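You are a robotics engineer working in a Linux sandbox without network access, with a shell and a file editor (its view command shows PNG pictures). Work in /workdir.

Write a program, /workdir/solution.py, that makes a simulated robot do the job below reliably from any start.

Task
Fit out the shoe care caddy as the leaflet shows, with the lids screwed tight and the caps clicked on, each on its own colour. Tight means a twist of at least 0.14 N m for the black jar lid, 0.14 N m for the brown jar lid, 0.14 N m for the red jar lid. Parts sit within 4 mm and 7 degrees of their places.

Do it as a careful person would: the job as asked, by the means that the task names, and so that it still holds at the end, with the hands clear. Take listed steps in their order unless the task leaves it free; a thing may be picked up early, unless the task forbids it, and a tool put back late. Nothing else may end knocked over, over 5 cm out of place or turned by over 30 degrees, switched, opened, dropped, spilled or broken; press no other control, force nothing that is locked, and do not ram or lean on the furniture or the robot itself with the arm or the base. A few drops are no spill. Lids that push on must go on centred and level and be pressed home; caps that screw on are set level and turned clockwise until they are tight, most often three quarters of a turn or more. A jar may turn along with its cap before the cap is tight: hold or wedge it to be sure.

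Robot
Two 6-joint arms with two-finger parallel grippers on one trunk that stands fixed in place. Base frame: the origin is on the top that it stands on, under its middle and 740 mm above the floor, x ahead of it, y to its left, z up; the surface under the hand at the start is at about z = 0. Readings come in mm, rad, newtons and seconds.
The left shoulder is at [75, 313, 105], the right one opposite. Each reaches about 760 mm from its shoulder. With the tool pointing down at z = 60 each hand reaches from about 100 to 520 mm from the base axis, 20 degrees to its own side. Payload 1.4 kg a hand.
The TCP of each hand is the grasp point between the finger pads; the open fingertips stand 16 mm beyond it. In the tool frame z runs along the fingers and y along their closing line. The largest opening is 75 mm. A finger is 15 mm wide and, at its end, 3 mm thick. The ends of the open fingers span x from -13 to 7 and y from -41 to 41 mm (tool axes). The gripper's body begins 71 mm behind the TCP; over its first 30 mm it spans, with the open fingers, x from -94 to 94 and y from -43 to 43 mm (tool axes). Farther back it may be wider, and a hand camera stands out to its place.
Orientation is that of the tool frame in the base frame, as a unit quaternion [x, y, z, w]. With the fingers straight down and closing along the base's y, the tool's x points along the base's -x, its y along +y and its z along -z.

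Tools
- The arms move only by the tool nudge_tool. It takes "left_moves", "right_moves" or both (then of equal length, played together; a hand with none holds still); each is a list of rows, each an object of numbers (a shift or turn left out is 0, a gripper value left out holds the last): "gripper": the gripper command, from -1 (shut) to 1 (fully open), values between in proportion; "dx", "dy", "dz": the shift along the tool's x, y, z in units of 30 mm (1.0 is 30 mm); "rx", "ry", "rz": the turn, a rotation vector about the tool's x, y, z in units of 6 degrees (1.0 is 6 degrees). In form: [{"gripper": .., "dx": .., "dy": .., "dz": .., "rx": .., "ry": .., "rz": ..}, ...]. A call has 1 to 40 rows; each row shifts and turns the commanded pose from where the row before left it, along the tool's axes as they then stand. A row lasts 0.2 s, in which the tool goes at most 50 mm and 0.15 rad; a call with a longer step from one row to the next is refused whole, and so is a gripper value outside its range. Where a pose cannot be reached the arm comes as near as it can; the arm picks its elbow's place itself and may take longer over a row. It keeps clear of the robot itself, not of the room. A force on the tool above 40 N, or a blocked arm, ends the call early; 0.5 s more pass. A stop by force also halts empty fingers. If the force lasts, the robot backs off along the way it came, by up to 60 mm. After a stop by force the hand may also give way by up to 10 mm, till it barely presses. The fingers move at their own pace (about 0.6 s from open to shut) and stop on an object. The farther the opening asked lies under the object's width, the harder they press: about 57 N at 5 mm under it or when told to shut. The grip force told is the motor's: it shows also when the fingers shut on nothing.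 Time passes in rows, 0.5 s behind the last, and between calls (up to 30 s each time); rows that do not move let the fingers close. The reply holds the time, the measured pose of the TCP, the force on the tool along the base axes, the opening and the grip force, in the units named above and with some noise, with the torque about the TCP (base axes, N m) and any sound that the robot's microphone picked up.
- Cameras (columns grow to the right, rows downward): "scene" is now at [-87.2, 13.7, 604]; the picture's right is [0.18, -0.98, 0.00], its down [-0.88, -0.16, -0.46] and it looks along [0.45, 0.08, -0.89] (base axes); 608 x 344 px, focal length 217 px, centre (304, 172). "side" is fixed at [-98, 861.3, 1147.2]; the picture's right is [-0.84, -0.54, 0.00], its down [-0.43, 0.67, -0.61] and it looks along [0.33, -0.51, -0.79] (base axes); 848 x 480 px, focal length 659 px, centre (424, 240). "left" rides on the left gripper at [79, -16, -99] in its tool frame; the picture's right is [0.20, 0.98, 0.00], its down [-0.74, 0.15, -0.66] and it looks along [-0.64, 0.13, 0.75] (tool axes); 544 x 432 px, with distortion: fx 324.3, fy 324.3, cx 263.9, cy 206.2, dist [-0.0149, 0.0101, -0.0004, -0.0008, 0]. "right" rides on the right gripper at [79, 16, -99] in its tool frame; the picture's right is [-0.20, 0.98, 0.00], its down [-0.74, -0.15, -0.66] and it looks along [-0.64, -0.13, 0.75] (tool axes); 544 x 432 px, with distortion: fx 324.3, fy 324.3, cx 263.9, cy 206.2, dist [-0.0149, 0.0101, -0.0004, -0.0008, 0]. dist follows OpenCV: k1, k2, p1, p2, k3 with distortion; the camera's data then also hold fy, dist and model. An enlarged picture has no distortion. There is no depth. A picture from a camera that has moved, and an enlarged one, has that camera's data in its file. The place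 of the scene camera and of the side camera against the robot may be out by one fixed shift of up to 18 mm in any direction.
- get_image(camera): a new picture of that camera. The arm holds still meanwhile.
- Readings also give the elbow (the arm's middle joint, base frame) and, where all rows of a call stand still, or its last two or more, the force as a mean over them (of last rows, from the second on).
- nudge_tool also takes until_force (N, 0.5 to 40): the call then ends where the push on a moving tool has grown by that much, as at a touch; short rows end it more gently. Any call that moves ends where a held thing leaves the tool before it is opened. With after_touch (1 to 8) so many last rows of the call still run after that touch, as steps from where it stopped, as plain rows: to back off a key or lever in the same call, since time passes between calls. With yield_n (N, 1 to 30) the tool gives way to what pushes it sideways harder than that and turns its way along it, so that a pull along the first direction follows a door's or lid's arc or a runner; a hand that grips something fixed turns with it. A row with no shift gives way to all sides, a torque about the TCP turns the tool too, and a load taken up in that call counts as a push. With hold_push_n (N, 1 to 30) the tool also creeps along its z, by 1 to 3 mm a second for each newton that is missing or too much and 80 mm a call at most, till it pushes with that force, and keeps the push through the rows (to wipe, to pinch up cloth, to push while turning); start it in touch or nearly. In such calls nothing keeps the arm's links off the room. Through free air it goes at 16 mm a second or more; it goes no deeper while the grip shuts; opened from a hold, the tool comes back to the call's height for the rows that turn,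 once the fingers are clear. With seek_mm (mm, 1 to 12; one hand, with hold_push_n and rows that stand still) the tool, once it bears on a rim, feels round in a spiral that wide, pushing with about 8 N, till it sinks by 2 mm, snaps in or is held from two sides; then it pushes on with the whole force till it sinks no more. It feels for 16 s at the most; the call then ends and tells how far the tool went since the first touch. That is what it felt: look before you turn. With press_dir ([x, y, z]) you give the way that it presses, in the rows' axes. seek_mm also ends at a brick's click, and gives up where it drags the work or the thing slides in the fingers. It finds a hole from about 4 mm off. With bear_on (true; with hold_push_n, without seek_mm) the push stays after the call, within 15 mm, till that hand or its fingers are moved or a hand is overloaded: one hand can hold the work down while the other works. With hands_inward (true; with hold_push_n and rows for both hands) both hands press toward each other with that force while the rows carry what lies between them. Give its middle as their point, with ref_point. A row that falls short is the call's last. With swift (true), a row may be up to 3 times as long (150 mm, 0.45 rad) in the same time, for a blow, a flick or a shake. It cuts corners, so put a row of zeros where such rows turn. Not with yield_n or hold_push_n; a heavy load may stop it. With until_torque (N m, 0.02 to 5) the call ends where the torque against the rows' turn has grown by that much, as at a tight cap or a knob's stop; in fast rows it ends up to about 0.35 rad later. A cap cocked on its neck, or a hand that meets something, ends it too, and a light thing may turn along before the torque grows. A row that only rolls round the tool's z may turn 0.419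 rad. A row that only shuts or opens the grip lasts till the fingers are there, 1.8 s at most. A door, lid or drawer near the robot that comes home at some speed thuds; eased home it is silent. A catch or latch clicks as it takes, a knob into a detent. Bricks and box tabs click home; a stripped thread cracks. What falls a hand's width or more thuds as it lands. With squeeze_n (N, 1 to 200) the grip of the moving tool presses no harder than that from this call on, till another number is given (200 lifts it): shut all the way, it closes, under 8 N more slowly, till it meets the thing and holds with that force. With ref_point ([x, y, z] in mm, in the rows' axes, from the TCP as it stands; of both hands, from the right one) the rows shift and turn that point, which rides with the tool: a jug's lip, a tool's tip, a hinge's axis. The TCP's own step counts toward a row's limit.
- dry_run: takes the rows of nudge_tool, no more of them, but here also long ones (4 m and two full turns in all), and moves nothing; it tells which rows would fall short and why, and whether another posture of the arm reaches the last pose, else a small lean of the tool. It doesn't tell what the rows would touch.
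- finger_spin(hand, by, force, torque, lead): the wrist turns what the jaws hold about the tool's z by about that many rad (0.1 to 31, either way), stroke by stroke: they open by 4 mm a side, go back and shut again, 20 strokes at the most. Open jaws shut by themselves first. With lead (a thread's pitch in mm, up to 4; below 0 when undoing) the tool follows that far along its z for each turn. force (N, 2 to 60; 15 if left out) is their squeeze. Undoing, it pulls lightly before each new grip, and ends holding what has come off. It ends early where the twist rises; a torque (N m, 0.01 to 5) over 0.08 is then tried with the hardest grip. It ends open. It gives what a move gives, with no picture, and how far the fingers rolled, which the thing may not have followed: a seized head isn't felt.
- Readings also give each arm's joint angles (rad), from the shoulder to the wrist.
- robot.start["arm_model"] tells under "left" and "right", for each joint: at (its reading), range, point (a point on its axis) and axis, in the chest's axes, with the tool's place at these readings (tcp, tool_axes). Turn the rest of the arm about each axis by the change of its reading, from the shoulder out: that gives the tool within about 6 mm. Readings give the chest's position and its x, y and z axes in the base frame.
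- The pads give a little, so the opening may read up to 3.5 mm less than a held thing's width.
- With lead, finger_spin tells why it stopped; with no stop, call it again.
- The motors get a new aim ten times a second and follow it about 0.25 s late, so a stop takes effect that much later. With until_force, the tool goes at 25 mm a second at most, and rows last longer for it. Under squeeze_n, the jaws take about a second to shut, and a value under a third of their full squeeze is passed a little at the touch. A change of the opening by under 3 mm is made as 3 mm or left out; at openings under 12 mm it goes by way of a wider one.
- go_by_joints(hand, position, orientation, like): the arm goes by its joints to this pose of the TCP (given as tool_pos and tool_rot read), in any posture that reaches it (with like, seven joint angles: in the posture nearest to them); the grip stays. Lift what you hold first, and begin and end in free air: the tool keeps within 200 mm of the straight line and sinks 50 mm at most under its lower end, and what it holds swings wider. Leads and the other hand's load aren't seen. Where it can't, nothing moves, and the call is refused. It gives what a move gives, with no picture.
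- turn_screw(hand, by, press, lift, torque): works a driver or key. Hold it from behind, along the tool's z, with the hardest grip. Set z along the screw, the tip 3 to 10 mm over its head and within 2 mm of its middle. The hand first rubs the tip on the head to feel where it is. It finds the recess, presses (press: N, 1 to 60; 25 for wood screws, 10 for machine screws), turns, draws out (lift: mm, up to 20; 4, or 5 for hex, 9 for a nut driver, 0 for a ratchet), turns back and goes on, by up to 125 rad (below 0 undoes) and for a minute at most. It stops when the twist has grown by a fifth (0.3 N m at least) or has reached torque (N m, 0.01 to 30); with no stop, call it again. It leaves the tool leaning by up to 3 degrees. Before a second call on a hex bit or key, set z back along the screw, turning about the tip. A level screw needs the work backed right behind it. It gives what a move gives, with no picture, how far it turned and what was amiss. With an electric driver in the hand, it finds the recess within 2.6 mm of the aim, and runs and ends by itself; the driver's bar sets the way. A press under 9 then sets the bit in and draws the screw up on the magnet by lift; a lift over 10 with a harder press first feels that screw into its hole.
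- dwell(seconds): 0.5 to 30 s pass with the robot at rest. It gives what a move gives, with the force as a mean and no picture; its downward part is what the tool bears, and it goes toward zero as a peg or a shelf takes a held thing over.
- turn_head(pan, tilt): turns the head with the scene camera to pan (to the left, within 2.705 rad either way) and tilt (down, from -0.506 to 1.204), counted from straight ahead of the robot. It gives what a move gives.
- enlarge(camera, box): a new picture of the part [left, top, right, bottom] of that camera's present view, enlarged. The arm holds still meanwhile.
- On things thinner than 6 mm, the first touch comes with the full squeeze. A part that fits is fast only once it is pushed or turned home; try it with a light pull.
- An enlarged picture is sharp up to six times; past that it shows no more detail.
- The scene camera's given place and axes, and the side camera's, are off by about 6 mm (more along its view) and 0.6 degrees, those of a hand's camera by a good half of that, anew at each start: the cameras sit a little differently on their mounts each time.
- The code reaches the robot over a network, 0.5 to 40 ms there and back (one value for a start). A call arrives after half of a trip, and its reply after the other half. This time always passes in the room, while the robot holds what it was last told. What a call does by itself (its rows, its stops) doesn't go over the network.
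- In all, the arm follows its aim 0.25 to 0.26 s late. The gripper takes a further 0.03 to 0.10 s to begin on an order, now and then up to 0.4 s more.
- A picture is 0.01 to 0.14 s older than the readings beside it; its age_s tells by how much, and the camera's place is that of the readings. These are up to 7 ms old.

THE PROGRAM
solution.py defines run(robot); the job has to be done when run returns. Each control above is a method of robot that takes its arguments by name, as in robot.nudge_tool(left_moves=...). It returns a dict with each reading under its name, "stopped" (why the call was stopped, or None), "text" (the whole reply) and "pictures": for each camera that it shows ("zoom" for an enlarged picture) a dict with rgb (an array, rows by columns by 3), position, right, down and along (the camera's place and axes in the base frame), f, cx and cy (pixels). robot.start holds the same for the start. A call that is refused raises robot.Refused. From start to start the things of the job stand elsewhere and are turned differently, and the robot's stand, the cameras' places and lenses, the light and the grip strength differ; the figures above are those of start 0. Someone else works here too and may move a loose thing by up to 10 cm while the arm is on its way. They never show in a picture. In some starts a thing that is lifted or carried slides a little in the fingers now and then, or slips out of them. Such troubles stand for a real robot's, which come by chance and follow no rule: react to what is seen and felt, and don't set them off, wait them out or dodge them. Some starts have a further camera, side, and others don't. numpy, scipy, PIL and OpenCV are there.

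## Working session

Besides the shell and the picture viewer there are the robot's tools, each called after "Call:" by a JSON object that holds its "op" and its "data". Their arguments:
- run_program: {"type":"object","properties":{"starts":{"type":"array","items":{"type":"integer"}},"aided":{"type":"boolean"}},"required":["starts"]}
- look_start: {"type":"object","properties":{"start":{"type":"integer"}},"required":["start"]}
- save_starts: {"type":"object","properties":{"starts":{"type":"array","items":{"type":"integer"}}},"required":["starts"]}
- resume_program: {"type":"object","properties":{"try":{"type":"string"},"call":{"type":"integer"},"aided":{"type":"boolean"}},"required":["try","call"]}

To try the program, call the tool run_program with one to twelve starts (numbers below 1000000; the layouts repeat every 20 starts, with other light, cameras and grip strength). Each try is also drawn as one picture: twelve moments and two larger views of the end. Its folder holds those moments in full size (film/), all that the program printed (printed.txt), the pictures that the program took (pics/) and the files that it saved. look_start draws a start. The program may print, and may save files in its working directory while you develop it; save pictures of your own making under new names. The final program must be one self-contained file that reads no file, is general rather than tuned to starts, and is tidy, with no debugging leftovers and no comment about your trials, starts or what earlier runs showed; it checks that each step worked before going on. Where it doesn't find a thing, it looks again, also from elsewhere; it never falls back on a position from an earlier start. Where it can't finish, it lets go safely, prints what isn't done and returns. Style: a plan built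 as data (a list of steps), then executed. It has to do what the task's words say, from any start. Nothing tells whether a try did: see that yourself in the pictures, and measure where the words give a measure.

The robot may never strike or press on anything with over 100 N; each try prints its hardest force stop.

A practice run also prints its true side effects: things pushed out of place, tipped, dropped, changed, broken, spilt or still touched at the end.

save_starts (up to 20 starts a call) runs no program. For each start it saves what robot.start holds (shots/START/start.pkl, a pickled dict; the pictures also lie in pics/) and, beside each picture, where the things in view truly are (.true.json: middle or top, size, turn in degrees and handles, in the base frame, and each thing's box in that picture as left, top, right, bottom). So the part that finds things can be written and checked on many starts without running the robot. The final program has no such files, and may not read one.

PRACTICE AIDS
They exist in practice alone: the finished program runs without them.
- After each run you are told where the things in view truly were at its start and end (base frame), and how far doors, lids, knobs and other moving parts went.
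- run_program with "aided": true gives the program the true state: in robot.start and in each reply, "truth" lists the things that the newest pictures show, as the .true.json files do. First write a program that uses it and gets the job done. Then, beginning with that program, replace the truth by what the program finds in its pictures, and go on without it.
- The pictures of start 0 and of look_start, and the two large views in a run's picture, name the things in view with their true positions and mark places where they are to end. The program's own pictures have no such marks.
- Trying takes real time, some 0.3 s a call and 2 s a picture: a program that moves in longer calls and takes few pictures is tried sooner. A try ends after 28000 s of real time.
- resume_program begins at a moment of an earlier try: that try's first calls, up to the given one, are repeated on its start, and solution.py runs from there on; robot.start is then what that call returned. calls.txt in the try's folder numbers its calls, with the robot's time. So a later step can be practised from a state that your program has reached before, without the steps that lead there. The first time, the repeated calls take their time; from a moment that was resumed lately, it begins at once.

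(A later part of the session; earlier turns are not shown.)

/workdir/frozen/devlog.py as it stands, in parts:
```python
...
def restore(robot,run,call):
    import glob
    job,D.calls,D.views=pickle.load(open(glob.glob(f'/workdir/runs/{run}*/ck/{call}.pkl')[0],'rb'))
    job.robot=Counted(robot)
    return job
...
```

```bash
cd /workdir/dev && sed -i 's#f=$(ls -d /workdir/runs/$1\* | head -1)/log.txt#f=/workdir/runs/$1/log.txt#' lg && sed -i "s#def rundir(r): return .*#def rundir(r): return sorted(glob.glob(f'/workdir/runs/{r}*'),key=len)[0]#" vv.py && sed -i "s#glob.glob(f'/workdir/runs/{run}\*/ck/{call}.pkl')\[0\]#f'/workdir/runs/{run}/ck/{call}.pkl'#" devlog.py; W=150 ./lg 038_start1 "leg white cap" | grep "^leg\|^view\|white cap: share" | head -18; grep -n "opinion white cap" -B30 ../runs/038_start1/log.txt | grep "view" | tail -1
```

```text
leg white cap right to white bottle cost 7.4 hold [5.93 0. 19.73] [-0.87 0. -0.5]
view 162 #614 cam=[359.99 -271.32 133.86] f=324
 fit v162 white cap: share 0.94 n 50 blur 1.2 d [0. -1.21 -2.91] [4.3 2.02 -0.05] chi 2.3
view 163 #617 cam=[372.39 -268.47 87.5] f=324
 fit v163 white cap: share 0.71 n 34 blur 0.9 d [0.37 -0.1 -0.11] [0.24 -0.01 -0.07] chi 1.1
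view 164 #621 cam=[371.74 -268.17 97.84] f=324
 fit v164 white cap: share 0.38 n 26 blur 1.7 d [-0.02 0.56 -0.65] [0.08 -0.13 0.03] chi 1.1
 fit v164 white cap: share 0.96 n 24 blur 5.2 d [-0.16 0.17 -4.23] [6.82 -2.04 0.08] chi 1.9
view 165 #623 cam=[357.12 -55.64 294.08] f=324
 fit v165 white cap: share 0.46 n 48 blur 2.0 d [-0.14 0.5 -1.08] [0.89 -0.46 0.06] chi 1.5
 fit v165 white cap: share 0.78 n 45 blur 5.6 d [-0.08 0.54 -3.99] [7.72 -2.39 0.09] chi 2.0
view 166 #625 cam=[363.87 -73.73 248.25] f=324
 fit v166 white cap: share 0.78 n 40 blur 0.4 d [-0.07 0.27 0.09] [0.7 0.1 0.03] chi 0.6
view 167 #626 cam=[-73.89 -8.24 611.11] f=1000
 fit v167 white cap: share 0.70 n 54 blur 0.9 d [-0.02 -0.29 -0.9] [1.9 0.27 -0.06] chi 1.5
view 168 #631 cam=[365.81 -73.77 237.86] f=324
 fit v168 white cap: share 0.78 n 37 blur 0.2 d [-0.01 0.07 0.07] [0.12 0.04 0.01] chi 0.3
view 169 #632 cam=[-73.82 -8.29 611.15] f=999
```

```bash
cd /workdir/dev && python vv.py 038_start1 "[-162,-163,-164,-166,-167,163]" 3 1.1
```

```text
(no output)
```

View /workdir/pics/m.png

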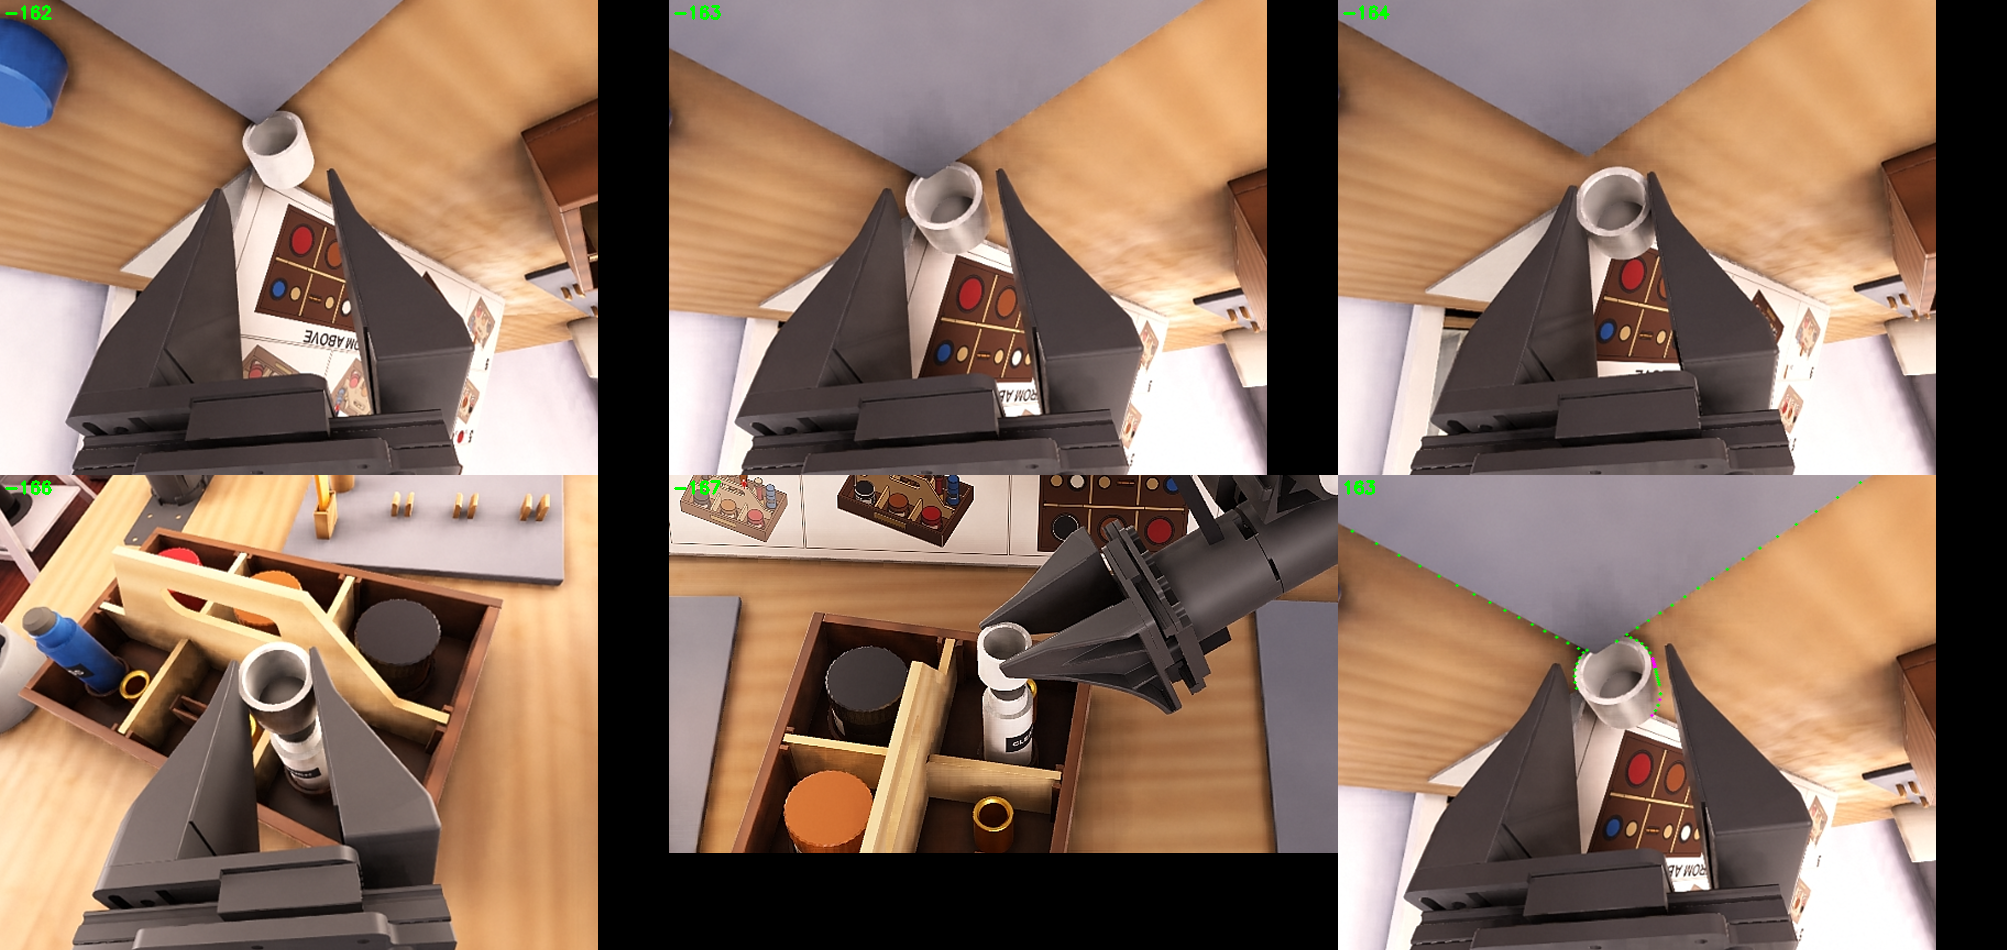

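```bash
cd /workdir/dev && cat vision.py
```

```text
from solid import *
from copy import copy
from dataclasses import dataclass, replace

# ------------------------------------------------------------------ vision


class View:
    """A picture without distortion, with the pose of its camera."""

    def __init__(self, picture, frame=None):
        rgb = np.ascontiguousarray(picture["rgb"])
        self.f, self.centre = picture["f"], np.array([picture["cx"], picture["cy"]]) - 0.5
        if picture.get("dist") is not None:
            lens, plain = (np.array([[self.f, 0, self.centre[0]], [0, fy, self.centre[1]], [0, 0, 1]])
                           for fy in (picture.get("fy") or self.f, self.f))
            maps = cv2.initUndistortRectifyMap(lens, np.array(picture["dist"], float), None, plain,
                                               rgb.shape[1::-1], cv2.CV_32FC1)
            rgb = cv2.remap(rgb, *maps, cv2.INTER_CUBIC, borderMode=cv2.BORDER_REPLICATE)
        self.rgb, self.size = rgb, np.array(rgb.shape[1::-1])
        self.soft = cv2.GaussianBlur(rgb.astype(np.float32), (0, 0), 0.7)
        self.told = pose(picture["position"], Rotation.from_matrix(
            np.array([picture["right"], picture["down"], picture["along"]]).T).as_matrix())
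        self.frame = self.told if frame is None else frame

    def shrunk(self, factor):
        """The same view with fewer pixels."""
        view = copy(self)
        view.soft = cv2.resize(cv2.GaussianBlur(self.soft, (0, 0), 0.45 * factor), None, fx=1 / factor, fy=1 / factor)
        view.f, view.centre = self.f / factor, (self.centre + 0.5) / factor - 0.5
        view.size = np.array(view.soft.shape[1::-1])
        return view

    def project(self, points):
        local = apply(inv(self.frame), points)
        return self.centre + self.f * local[..., :2] / np.maximum(local[..., 2:], 1.0)

    def rays(self, pixels):
        flat = (np.asarray(pixels, float) - self.centre) / self.f
        return unit(np.concatenate([flat, np.ones_like(flat[..., :1])], -1)) @ self.frame[:3, :3].T

    def on_level(self, pixels, z):
        rays = self.rays(pixels)
        return self.frame[:3, 3] + rays * (z - self.frame[2, 3]) / rays[..., 2:]

    def inside(self, pixels, margin=3):
        return ((pixels >= margin) & (pixels <= self.size - 1 - margin)).all(-1)

    def sample(self, pixels, image=None):
        flat = np.asarray(pixels, np.float32).reshape(-1, 2)
        padded = np.zeros(((len(flat) // 1024 + 1) * 1024, 2), np.float32)
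        padded[:len(flat)] = flat
        out = cv2.remap(self.soft if image is None else image, padded.reshape(-1, 1024, 2), None,
                        cv2.INTER_LINEAR, borderMode=cv2.BORDER_REPLICATE)
        return out.reshape(len(padded), -1)[:len(flat)].reshape(np.shape(pixels)[:-1] + (3,))


def expected_edges(view, shape, frame, others):
    """The edges of a body that the view should show: points and tangents in the
    body's frame, the change of tone across them, and a mark: 1 where that may run
    either way, as in a shadow, and 2 where it may also be missing."""
    eye = view.frame[:3, 3]
    points, tangents = shape.edges(apply(inv(frame), eye))
    world = apply(frame, points)
    pixels = view.project(world)
    along = view.project(world + tangents @ frame[:3, :3].T) - pixels
    reach = np.linalg.norm(world - eye, axis=1)
    sine = np.linalg.norm(along, axis=1) * reach / view.f
    keep = view.inside(pixels) & (sine > 0.2)
    if not keep.any():
        return points[keep], tangents[keep], points[keep], np.zeros(0, int)
    points, tangents, pixels, reach, sine = points[keep], tangents[keep], pixels[keep], reach[keep], sine[keep]
    normal = unit(along[keep]) @ [[0, 1], [-1, 0]]
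    count = len(points)
    bodies, rays = [(shape, frame), *others], view.rays(np.vstack([pixels - 0.3 * normal, pixels + 0.3 * normal]))
    depth, colour, owner = trace(bodies, eye, rays)
    shaded = np.array([body.glossy for body, _ in bodies] + [False])[owner] & (eye[2] + depth * rays[:, 2] < 42)
    depth, colour, owner = depth.reshape(2, count), colour.reshape(2, count, 3), owner.reshape(2, count)
    grazing = (tangents[:, 2] == 1) & (len(shape.tubes) > 0)
    slop = 2.0 + np.sqrt(reach / view.f) * np.where(grazing, 4.0 / sine, 1.6)
    keep = ((owner == 0) & (np.abs(depth - reach) < slop + 3)).any(0) & (depth > reach - slop).all(0)
    unknown = np.isnan(colour[..., 0]) & (owner > 0)
    colour[unknown] = 128.0
    change = tone(colour[1]) - tone(colour[0])
    optional = (owner == 0).all(0) & shape.glossy | unknown.any(0)
    either = np.maximum(2 * optional, (shaded.reshape(2, count) & (owner > 0)).any(0))
    keep &= np.linalg.norm(change, axis=1) > 0.11
    return points[keep], tangents[keep], change[keep], either[keep]


def outline(view, shape, frame, others, riders=()):
    """As expected_edges, with those of the riders: shapes and their poses in the body.
    Only their lower edges count, since tall things may lean."""
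    carried = [(rider, frame @ local) for rider, local in riders]
    found = [expected_edges(view, shape, frame, carried + others)]
    for k, (rider, local) in enumerate(riders):
        points, tangents, change, either = expected_edges(
            view, *carried[k], [(shape, frame), *carried[:k], *carried[k + 1:], *others])
        low = apply(local, points)[:, 2] < 60
        found.append((apply(local, points[low]), tangents[low] @ local[:3, :3].T, change[low], either[low]))
    return tuple(map(np.concatenate, zip(*found)))


def tone(colours):
    """Colours on a scale in which a change of hue counts more than one of light."""
    logs = np.log(colours + 25.0)
    return (logs - 0.5 * logs.mean(-1, keepdims=True)).astype(np.float32)


def agreement(change, expected, either):
    """Near 1 where a change of tone runs as expected, 0 where it doesn't."""
    along = np.einsum("...i,...i->...", change, unit(expected).astype(np.float32))
    along = np.maximum(along, -along * (either > 0))
    return along ** 3 / (np.einsum("...i,...i->...", change, change) + 1e-8) ** 1.5


def edge_strength(view, pixels, normal, expected, either, reach):
    """How much each edge looks as expected at offsets from -reach to reach across it,
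    in grey levels and as a quality from 0 to 1."""
    offsets = np.arange(-reach - 1, reach + 1.01, 0.5)
    line = pixels[:, None] + offsets[:, None] * normal[:, None]
    side = normal[:, None] @ [[0, 1.2], [-1.2, 0]]
    profile = (view.sample(line) + view.sample(line + side) + view.sample(line - side)) / 3
    tones = tone(profile)
    change = tones[:, 4:] - tones[:, :-4]
    gate = agreement(change, expected[:, None], either[:, None]) * view.inside(line[:, 2:-2], 1)
    quality = np.tanh(gate * np.linalg.norm(change, axis=-1) / faintest(expected)[:, None])
    return offsets[2:-2], np.linalg.norm(profile[:, 4:] - profile[:, :-4], axis=-1) * gate, quality


def faintest(expected):
    """The change of tone at which an edge begins to count fully."""
    return 0.025 + 0.22 * np.linalg.norm(expected, axis=-1)


def nudged(frame, twist):
    """The frame shifted and turned by a twist given in its own axes."""
    return frame @ pose(twist[:3], expm(twist[3:]))


def twist_of(frame, other):
    step = inv(frame) @ other
    return np.r_[step[:3, 3], logm(step)]


def adjoint(frame):
    """Turns a twist in a frame's own axes into the same motion in its parent's axes."""
    out = np.kron(np.eye(2), frame[:3, :3])
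    out[:3, 3:] = np.cross(frame[:3, 3], frame[:3, :3].T).T
    return out


def edge_geometry(view, frame, points, tangents):
    """Pixels and normals of edge points, and how they move with the body's twist."""
    relative = inv(view.frame) @ frame
    local = apply(relative, points)
    depth = np.maximum(local[:, 2:], 1.0)
    pixels = view.centre + view.f * local[:, :2] / depth
    ahead = tangents @ relative[:3, :3].T
    normal = unit(ahead[:, :2] - local[:, :2] / depth * ahead[:, 2:]) @ [[0, 1], [-1, 0]]
    push = view.f / depth * np.c_[normal, -(normal * local[:, :2] / depth).sum(1)] @ relative[:3, :3]
    return pixels, normal, np.c_[push, np.cross(points, push)]


def find_edges(view, frame, edges, reach):
    """Offset (px) from each expected edge to the best match near it, with its quality."""
    points, tangents, expected, either = edges
    pixels, normal, jacobian = edge_geometry(view, frame, points, tangents)
    offsets, match, quality = edge_strength(view, pixels, normal, expected, either, reach)
    peak = np.zeros(match.shape, bool)
    peak[:, 1:-1] = (match[:, 1:-1] >= match[:, :-2]) & (match[:, 1:-1] > match[:, 2:])
    quality = quality * peak
    best = np.clip((quality * np.exp(-0.7 * (offsets / reach) ** 2)).argmax(1), 1, len(offsets) - 2)
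    row = np.arange(len(points))
    a, b, c = match[row, best - 1], match[row, best], match[row, best + 1]
    found = offsets[best] + 0.25 * np.clip((a - c) / np.minimum(a - 2 * b + c, -1e-6), -1, 1)
    return found, np.where(quality[row, best] > 0.25, quality[row, best], 0.0), jacobian


@dataclass
class Fit:
    """A body's pose as fitted in one view."""
    frame: np.ndarray
    information: np.ndarray
    share: float = 0.0  # of the expected edges that were found
    count: int = 0  # of the expected edges
    hits: int = 0  # of those found
    merit: float = 0.0  # the share, less a toll for lying far from the prior
    trust: float = 0.0
    good: bool = False


def align(view, edges_at, frame, prior, spread, reaches):
    """Fit a body's pose to its edges, which edges_at gives for a pose.
    spread is the covariance of its twist from the prior."""
    stiffness = np.linalg.inv(spread)
    information, share, edges, moved = np.zeros((6, 6)), 0.0, None, FAR
    for reach in reaches:
        if moved > 1.5:
            edges, moved = edges_at(frame), 0.0
        if len(edges[0]) < 8:
            return Fit(frame, np.zeros((6, 6)))
        found, quality, jacobian = find_edges(view, frame, edges, reach)
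        offset, step = twist_of(frame, prior), np.zeros(6)
        for scale in (0.6 * reach, 0.4 * reach, 0.25 * reach, 0.25 * reach):
            weight = quality / (1 + ((found - jacobian @ step) / scale) ** 2) ** 2
            weight /= (0.4 + 0.15 * reach) ** 2
            information = jacobian.T @ (weight[:, None] * jacobian)
            step = np.linalg.solve(information + stiffness, jacobian.T @ (weight * found) + stiffness @ offset)
        frame = nudged(frame, step)
        moved += np.abs(jacobian @ step).mean()
        hit = (quality > 0) & (np.abs(found - jacobian @ step) < 1.2)
        share = float(hit.sum() / np.where(hit | (edges[3] < 2), 1, 0.4).sum())
    offset = twist_of(frame, prior)
    return Fit(frame, information, share, len(hit), hit.sum(), share - 0.007 * max(offset @ stiffness @ offset - 8, 0))


def slide(view, frame, edges, spread, count):
    """The best few poses from a coarse scan that shifts and bends the body's image."""
    points, tangents, expected, either = (e[::max(1, len(edges[0]) // 200)] for e in edges)
    pixels = view.project(apply(frame, points))
    flow = np.stack([view.project(apply(nudged(frame, 1e-3 * e), points)) - pixels for e in np.eye(6)], -1) * 1e3
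    motion = flow.mean(0)
    cover = motion @ spread @ motion.T + np.eye(2)
    gain = spread @ motion.T @ np.linalg.inv(cover)
    root = np.linalg.cholesky(spread - gain @ motion @ spread + 1e-12 * np.eye(6))
    _, sizes, ways = np.linalg.svd((flow - motion).reshape(-1, 6) @ root / np.sqrt(len(points)), full_matrices=False)
    turns = min(3, int(sizes[0] / 2.5))
    radius = min(3.0 * np.sqrt(np.linalg.eigvalsh(cover)[-1]), 100.0)
    pitch = max(1.5, radius / 18)
    line = np.arange(-int(radius / pitch) - 1, int(radius / pitch) + 2) * pitch
    shifts = np.stack(np.meshgrid(line, line), -1)
    cost = 0.004 * np.einsum("abi,ij,abj->ab", shifts, np.linalg.inv(cover), shifts)
    image = tone(cv2.GaussianBlur(view.soft, (0, 0), 0.45 * pitch))
    found = []
    for sigmas in np.linspace(-2.2, 2.2, 2 * turns + 1) * (turns > 0):
        bent = nudged(frame, sigmas * root @ ways[0])
        pixels, normal, _ = edge_geometry(view, bent, points, tangents)
        spots = (pixels + shifts[:, :, None]).astype(np.float32)
        half = (0.8 * pitch * normal).astype(np.float32)
        change = view.sample(spots + half, image) - view.sample(spots - half, image)
        match = agreement(change, expected, either) * np.sqrt(np.einsum("abki,abki->abk", change, change))
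        score = np.tanh(match / faintest(expected)).mean(-1) - cost - 0.004 * sigmas ** 2
        found += [(score[a, b], bent, shifts[a, b])
                  for a, b in np.argwhere(score >= cv2.dilate(score, np.ones((3, 3))))]
    found.sort(key=lambda entry: -entry[0])
    return [nudged(bent, gain @ shift) for _, bent, shift in found[:count]]


def shake(view, frame, edges, spread, reach):
    """The pose nearby that puts most expected edges on real ones, by random search."""
    points, tangents, expected, either = (e[::max(1, len(edges[0]) // 400)] for e in edges)
    pixels, normal, jacobian = edge_geometry(view, frame, points, tangents)
    offsets, _, match = edge_strength(view, pixels, normal, expected, either, reach)
    match = match.astype(np.float32)
    stiffness = np.linalg.inv(spread)
    cover = np.linalg.inv(stiffness + jacobian.T @ jacobian / len(points) / (0.25 * reach) ** 2)
    mean, random = np.zeros(6), np.random.default_rng(0)
    for blur in (3.0, 2.5, 2.0, 1.5, 1.0, 1.0):
        table = np.pad(cv2.GaussianBlur(match, (15, 1), blur), ((0, 0), (1, 1)))
        twists = mean + random.standard_normal((400, 6)) @ np.linalg.cholesky(cover).T
        column = np.clip(np.rint((twists @ jacobian.T - offsets[0]) * 2) + 1, 0, len(offsets) + 1)
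        score = table[np.arange(len(points)), column.astype(int)].mean(1)
        score -= 0.002 * np.einsum("ki,ij,kj->k", twists, stiffness, twists)
        best = twists[np.argsort(-score)[:30]]
        mean, cover = best.mean(0), 0.75 * np.cov(best.T) + 0.2 * cover
    return nudged(frame, mean)


def search(view, edges_at, frame, spread):
    """Like align, for a body that may be far from where it is expected."""
    edges, best = edges_at(frame), Fit(frame, np.zeros((6, 6)))
    for start in slide(view, frame, edges, spread, 3) if len(edges[0]) >= 8 else []:
        fit = align(view, edges_at, shake(view, start, edges, spread, 12), frame, spread, (5, 4, 3, 2, 2))
        best = max(best, fit, key=lambda entry: entry.merit)
        if best.merit > 0.8:
            break
    return best


def likeness(colours, colour):
    """Near 1 where a colour could be the given one in more or less light, or more vivid."""
    expected = np.log(np.asarray(colour, np.float32) + 25.0)
    ratio, tint = np.log(colours + 25.0) - expected, expected - expected.mean(-1, keepdims=True)
    shade = ratio.mean(-1, keepdims=True)
    vivid = np.clip((ratio * tint).sum(-1, keepdims=True) / ((tint * tint).sum(-1, keepdims=True) + 1e-6), 0, 0.3)
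    return np.exp(-0.5 * (shade[..., 0] / 0.42) ** 2 - 0.5 * ((ratio - shade - vivid * tint) ** 2).sum(-1) / 0.17 ** 2)


def balance(view, bodies):
    """Take the camera's exposure and colour cast out of the view."""
    pixels = np.random.default_rng(0).uniform(0, 1, (500, 2)) * view.size
    expected = trace(bodies, view.frame[:3, 3], view.rays(pixels))[1]
    seen, gain = view.sample(pixels), np.ones(3)
    for _ in range(2):
        good = likeness(seen * gain, expected) > 0.15
        if good.sum() > 40:
            gain = np.clip(np.median((expected[good] + 5) / (seen[good] + 5), axis=0), 0.65, 1.7)
    view.soft = view.soft * gain.astype(np.float32)


def surface(view, shape, frame, others, count):
    """Points that the body covers in the view and points just beside it, each
    with the body's colour there and a mark (1 on it, -1 beside it)."""
    eye = view.frame[:3, 3]
    corners = view.project(apply(frame, np.vstack(shape.corners)))
    hull = cv2.contourArea(cv2.convexHull(corners.astype(np.float32)))
    pitch = np.sqrt(min(hull, 4 * view.size.prod()) / count) + 0.1
    low = np.maximum(corners.min(0), -view.size) - 2 * pitch
    high = np.minimum(corners.max(0), 2 * view.size) + 2 * pitch
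    grid = np.stack(np.meshgrid(np.arange(low[0], high[0], pitch), np.arange(low[1], high[1], pitch)), -1)
    rays = view.rays(grid.reshape(-1, 2))
    depth, colour, owner = trace([(shape, frame), *others], eye, rays, flat=True)
    on = (owner == 0).reshape(grid.shape[:2])
    if not on.any():
        return np.zeros((0, 3)), np.zeros((0, 3)), np.zeros(0)
    away, nearest = distance_transform_edt(~on, return_indices=True)
    source = np.ravel_multi_index(nearest, on.shape).ravel()
    keep = (away.ravel() < 1.5) & (depth > depth[source] - 12) & np.isfinite(colour[source, 0])
    points = apply(inv(frame), eye + rays * depth[source, None])
    return points[keep], colour[source][keep], np.where(on.ravel(), 1, -1)[keep]


def silhouette(view, shape, frame):
    mask = np.zeros(view.size[::-1], np.uint8)
    for corners in shape.corners:
        if apply(inv(view.frame) @ frame, corners)[:, 2].min() > 5:
            cv2.fillConvexPoly(mask, cv2.convexHull(np.rint(view.project(apply(frame, corners))).astype(np.int32)), 1)
    return mask > 0


def scan(view, shape, frames, rivals, radius, pitch, count=6):
    """Slide a body over the table from each of the given poses, as far as radius, and
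    give the poses in which its colours fit best.  Rivals are bodies already known."""
    line = np.arange(-int(radius / pitch), int(radius / pitch) + 1) * pitch
    shifts = np.stack(np.meshgrid(line, line, [0.0]), -1).reshape(-1, 3)
    palette = shape.palette
    maps = np.array([likeness(view.soft, colour) for colour in palette], np.float32)
    for rival, frame in rivals:
        alike = ~(likeness(rival.colours.reshape(-1, 1, 3), palette) < 0.4).all(0)
        if alike.any():
            maps[alike] *= np.where(silhouette(view, rival, frame), 0.3, 1).astype(np.float32)
    maps = np.pad([maps, np.maximum(maps - likeness(view.soft, TABLE_COLOUR), 0)], ((0, 0), (0, 0), (1, 1), (1, 1)),
                  constant_values=0.25)
    moves = (shifts @ view.frame[:3, :3]).astype(np.float32)
    found = []
    for frame in frames:
        points, colours, marks = surface(view, shape, frame, [], 130)
        if (marks > 0).sum() < 8 or (marks < 0).sum() < 4:
            continue
        which = np.abs(colours[:, None] - palette).sum(-1).argmin(1)
        local = apply(inv(view.frame) @ frame, points).astype(np.float32)

        def fit(rows, picks):
            moved = local[picks] + moves[rows, None]
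            pixels = view.centre + 1.5 + view.f * moved[..., :2] / np.maximum(moved[..., 2:], 1.0)
            u, v = np.clip(pixels, 0, view.size + 1).astype(int).transpose(2, 0, 1)
            return maps[(marks[picks] < 0) * 1, which[picks], v, u].mean(1)

        on, beside = np.nonzero(marks > 0)[0], np.nonzero(marks < 0)[0]
        score = fit(slice(None), on[::len(on) // 8])
        rows = np.nonzero(score > max(0.15, 0.4 * score.max()))[0]
        score = np.zeros(len(shifts), np.float32)
        groups = [on[which[on] == colour] for colour in np.unique(which[on])]
        score[rows] = np.exp(sum(len(group) / len(on) * np.log(fit(rows, group) + 0.02) for group in groups))
        score[rows] *= 1 - 0.9 * fit(rows, beside)
        peaks = (score >= cv2.dilate(score.reshape(len(line), -1), np.ones((5, 5))).ravel()) & (score > 0.08)
        found += [(float(score[k]), shifted(frame, shifts[k])) for k in np.nonzero(peaks)[0]]
    return [frame for _, frame in sorted(found, key=lambda entry: -entry[0])[:count]]


def colour_fit(view, shape, frame, others):
    """How well a body's colours are found on it and not beside it (0 to 1)."""
    points, colours, marks = surface(view, shape, frame, others, 300)
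    pixels = view.project(apply(frame, points))
    seen, inside = view.sample(pixels), view.inside(pixels)
    fit = likeness(seen, colours)
    on, beside = fit[inside & (marks > 0)], np.maximum(fit - likeness(seen, TABLE_COLOUR), 0)[inside & (marks < 0)]
    if len(on) < 4 or len(beside) < 4:
        return 0.0
    return float(np.sqrt(on).mean() * (1 - 0.7 * beside.mean()))
```

```bash
cd /workdir/dev && cat solid.py
```

```text
from kin import *
import cv2
from scipy.ndimage import distance_transform_edt
from scipy.spatial import ConvexHull

# ------------------------------------------------------------------ solids

FAR = 1e6


class Shape:
    """A rigid shape made of convex blocks and of tubes along its z axis.

    A block is (corners, colour); a tube is (x, y, inner radius, outer radius,
    z0, z1, colour).  A colour is RGB, or a pair of them for tops and sides; NaN if unknown.
    Vague blocks take up room, but have no edges to look for.  On a glossy shape
    any face may be the brightest.
    """

    def __init__(self, blocks=(), tubes=(), step=4.0, vague=(), glossy=False):
        sharp, blocks, self.glossy = len(blocks), [*blocks, *vague], glossy
        self.tubes = np.array([t[:6] for t in tubes], float).reshape(-1, 6)
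        self.colours = np.array([self._pair(p[-1]) for p in [*blocks, *tubes]])
        self.palette = np.unique([c for c in self.colours.reshape(-1, 3) if np.isfinite(c).all()], axis=0)
        faces, points, tangents, self.corners = [], [np.zeros((0, 3))], [np.zeros((0, 3))], []
        for corners, _ in blocks:
            corners = np.array(corners, float)
            hull = ConvexHull(corners)
            faces.append(np.unique(hull.equations.round(4) + 0.0, axis=0))
            self.corners.append(corners)
            on = (np.abs(corners @ faces[-1][:, :3].T + faces[-1][:, 3]) < 0.05) & (len(faces) <= sharp)
            for i, j in zip(*np.nonzero(np.triu(on.astype(int) @ on.T >= 2, 1))):
                count = int(np.linalg.norm(corners[j] - corners[i]) / step + 0.6)
                share = (np.arange(count)[:, None] + 0.5) / max(count, 1)
                points.append(corners[i] + share * (corners[j] - corners[i]))
                tangents.append(np.tile(unit(corners[j] - corners[i]), (count, 1)))
        self.planes = np.tile([0, 0, 1.0, -FAR], (len(faces), max(map(len, faces), default=0), 1))
        for k, face in enumerate(faces):
            self.planes[k, :len(face)] = face
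        for x, y, inner, outer, z0, z1 in self.tubes:
            self.corners.append(np.array([(x + outer * np.cos(a), y + outer * np.sin(a), z)
                                          for a in np.arange(12) * np.pi / 6 for z in (z0, z1)]))
            for radius in {inner, outer} - {0.0}:
                a = np.linspace(0, 2 * np.pi, max(20, int(2 * np.pi * radius / step)), endpoint=False)
                for z in (z0, z1):
                    points.append(np.c_[x + radius * np.cos(a), y + radius * np.sin(a), z + 0 * a])
                    tangents.append(np.c_[-np.sin(a), np.cos(a), 0 * a])
        self.points, self.tangents, self.step = np.vstack(points), np.vstack(tangents), step
        every = np.vstack(self.corners)
        self.low, self.high = every.min(0), every.max(0)
        self.middle = (self.low + self.high) / 2
        self.radius = np.linalg.norm(self.high - self.low) / 2

    @staticmethod
    def _pair(colour):
        colour = np.array(colour, float)
        return colour if colour.ndim == 2 else np.array([colour, 0.8 * colour])

    def edges(self, eye):
        """Points and tangents of the creases, and of the outline seen from eye."""
        points, tangents = [self.points], [self.tangents]
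        for x, y, _, outer, z0, z1 in self.tubes:
            away = np.hypot(eye[0] - x, eye[1] - y)
            count = int((z1 - z0) / self.step + 0.5)
            if away > outer and count:
                z = z0 + (np.arange(count) + 0.5) / count * (z1 - z0)
                for sign in (-1, 1):
                    a = np.arctan2(eye[1] - y, eye[0] - x) + sign * np.arccos(outer / away)
                    points.append(np.c_[x + outer * np.cos(a) + 0 * z, y + outer * np.sin(a) + 0 * z, z])
                    tangents.append(np.tile(UP, (count, 1)))
        return np.vstack(points), np.vstack(tangents)

    def cast(self, eye, rays):
        """For each ray: the distance to the first hit, the normal there and the piece hit."""
        depths, normals = [], []
        with np.errstate(divide="ignore", invalid="ignore"):
            if len(self.planes):
                rate = np.einsum("ki,mpi->kmp", rays, self.planes[..., :3])
                t = -(self.planes[..., :3] @ eye + self.planes[..., 3]) / (rate + 1e-12)
                entries = np.where(rate < -1e-12, t, -FAR)
                first = entries.max(2)
                hit = (first < np.where(rate >= -1e-12, t, FAR).min(2)) & (first > 0)
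                depths.append(np.where(hit, first, FAR))
                normals.append(self.planes[np.arange(len(self.planes)), entries.argmax(2), :3])
            if len(self.tubes):
                x, y, inner, outer, z0, z1 = self.tubes.T
                ox, oy = eye[0] - x, eye[1] - y
                dx, dy, dz = rays.T[:, :, None]
                a, b = dx * dx + dy * dy, dx * ox + dy * oy
                best = np.full(b.shape, FAR)
                normal = np.zeros(b.shape + (3,))
                for radius, sign in ((outer, -1), (inner, 1)):
                    t = (-b + sign * np.sqrt(b * b - a * (ox * ox + oy * oy - radius ** 2))) / a
                    z = eye[2] + t * dz
                    hit = (t > 0) & (t < best) & (z >= z0) & (z <= z1) & (radius > 0)
                    best[hit] = t[hit]
                    normal[hit] = -sign * unit(np.stack([ox + t * dx, oy + t * dy, 0 * t], -1)[hit])
                t = (np.where(dz < 0, z1, z0) - eye[2]) / dz
                off = np.hypot(ox + t * dx, oy + t * dy)
                hit = (t > 0) & (t < best) & (off >= inner) & (off <= outer)
                best[hit] = t[hit]
                normal[hit] = (-np.sign(dz) + 0 * t)[hit][:, None] * UP
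                depths.append(best)
                normals.append(normal)
        depths, normals = np.hstack(depths), np.hstack(normals)
        piece, row = depths.argmin(1), np.arange(len(rays))
        return depths[row, piece], normals[row, piece], piece

    def distance(self, points):
        """A lower bound of the distance from each point to the shape (below 0: inside)."""
        best = np.full(len(points), FAR)
        if len(self.planes):
            out = np.einsum("ki,mpi->kmp", points, self.planes[..., :3]) + self.planes[..., 3]
            best = out.max(2).min(1)
        if len(self.tubes):
            x, y, inner, outer, z0, z1 = self.tubes.T
            off = np.hypot(points[:, :1] - x, points[:, 1:2] - y)
            across = np.maximum(off - outer, np.where(inner > 0, inner - off, -FAR))
            along = np.maximum(z0 - points[:, 2:], points[:, 2:] - z1)
            out = np.where((across > 0) & (along > 0), np.hypot(across, along), np.maximum(across, along))
            best = np.minimum(best, out.min(1))
        return best


def box(x0, x1, y0, y1, z0, z1):
    return np.array([(x, y, z) for x in (x0, x1) for y in (y0, y1) for z in (z0, z1)], float)


def plate(outline, thickness):
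    """Corners of an upright plate with this convex outline in x and z."""
    return [(x, y, z) for x, z in outline for y in (-thickness / 2, thickness / 2)]


TABLE_COLOUR = np.array([180.0, 138.0, 90.0])


def trace(bodies, eye, rays, flat=False):
    """Distance, expected colour and body number (-1: the table) along each ray.
    With flat, each face has either the colour of a top or that of a side."""
    depth = np.where(rays[:, 2] < -0.02, eye[2] / np.maximum(-rays[:, 2], 0.02), FAR / 2)
    colour = np.tile(TABLE_COLOUR, (len(rays), 1))
    owner = np.full(len(rays), -1)
    for number, (shape, frame) in enumerate(bodies):
        to = apply(frame, shape.middle) - eye
        near = np.nonzero(to @ to - np.maximum(rays @ to, 0) ** 2 < shape.radius ** 2)[0]
        if not len(near):
            continue
        t, normal, piece = shape.cast(apply(inv(frame), eye), rays[near] @ frame[:3, :3])
        first = t < depth[near]
        rows, lit = near[first], np.clip(normal[first] @ frame[2, :3], 0, 1)[:, None]
        depth[rows], owner[rows], lit = t[first], number, lit.round() if flat else lit
        colour[rows] = lit * shape.colours[piece[first], 0] + (1 - lit) * shape.colours[piece[first], 1]
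    return depth, colour, owner
```

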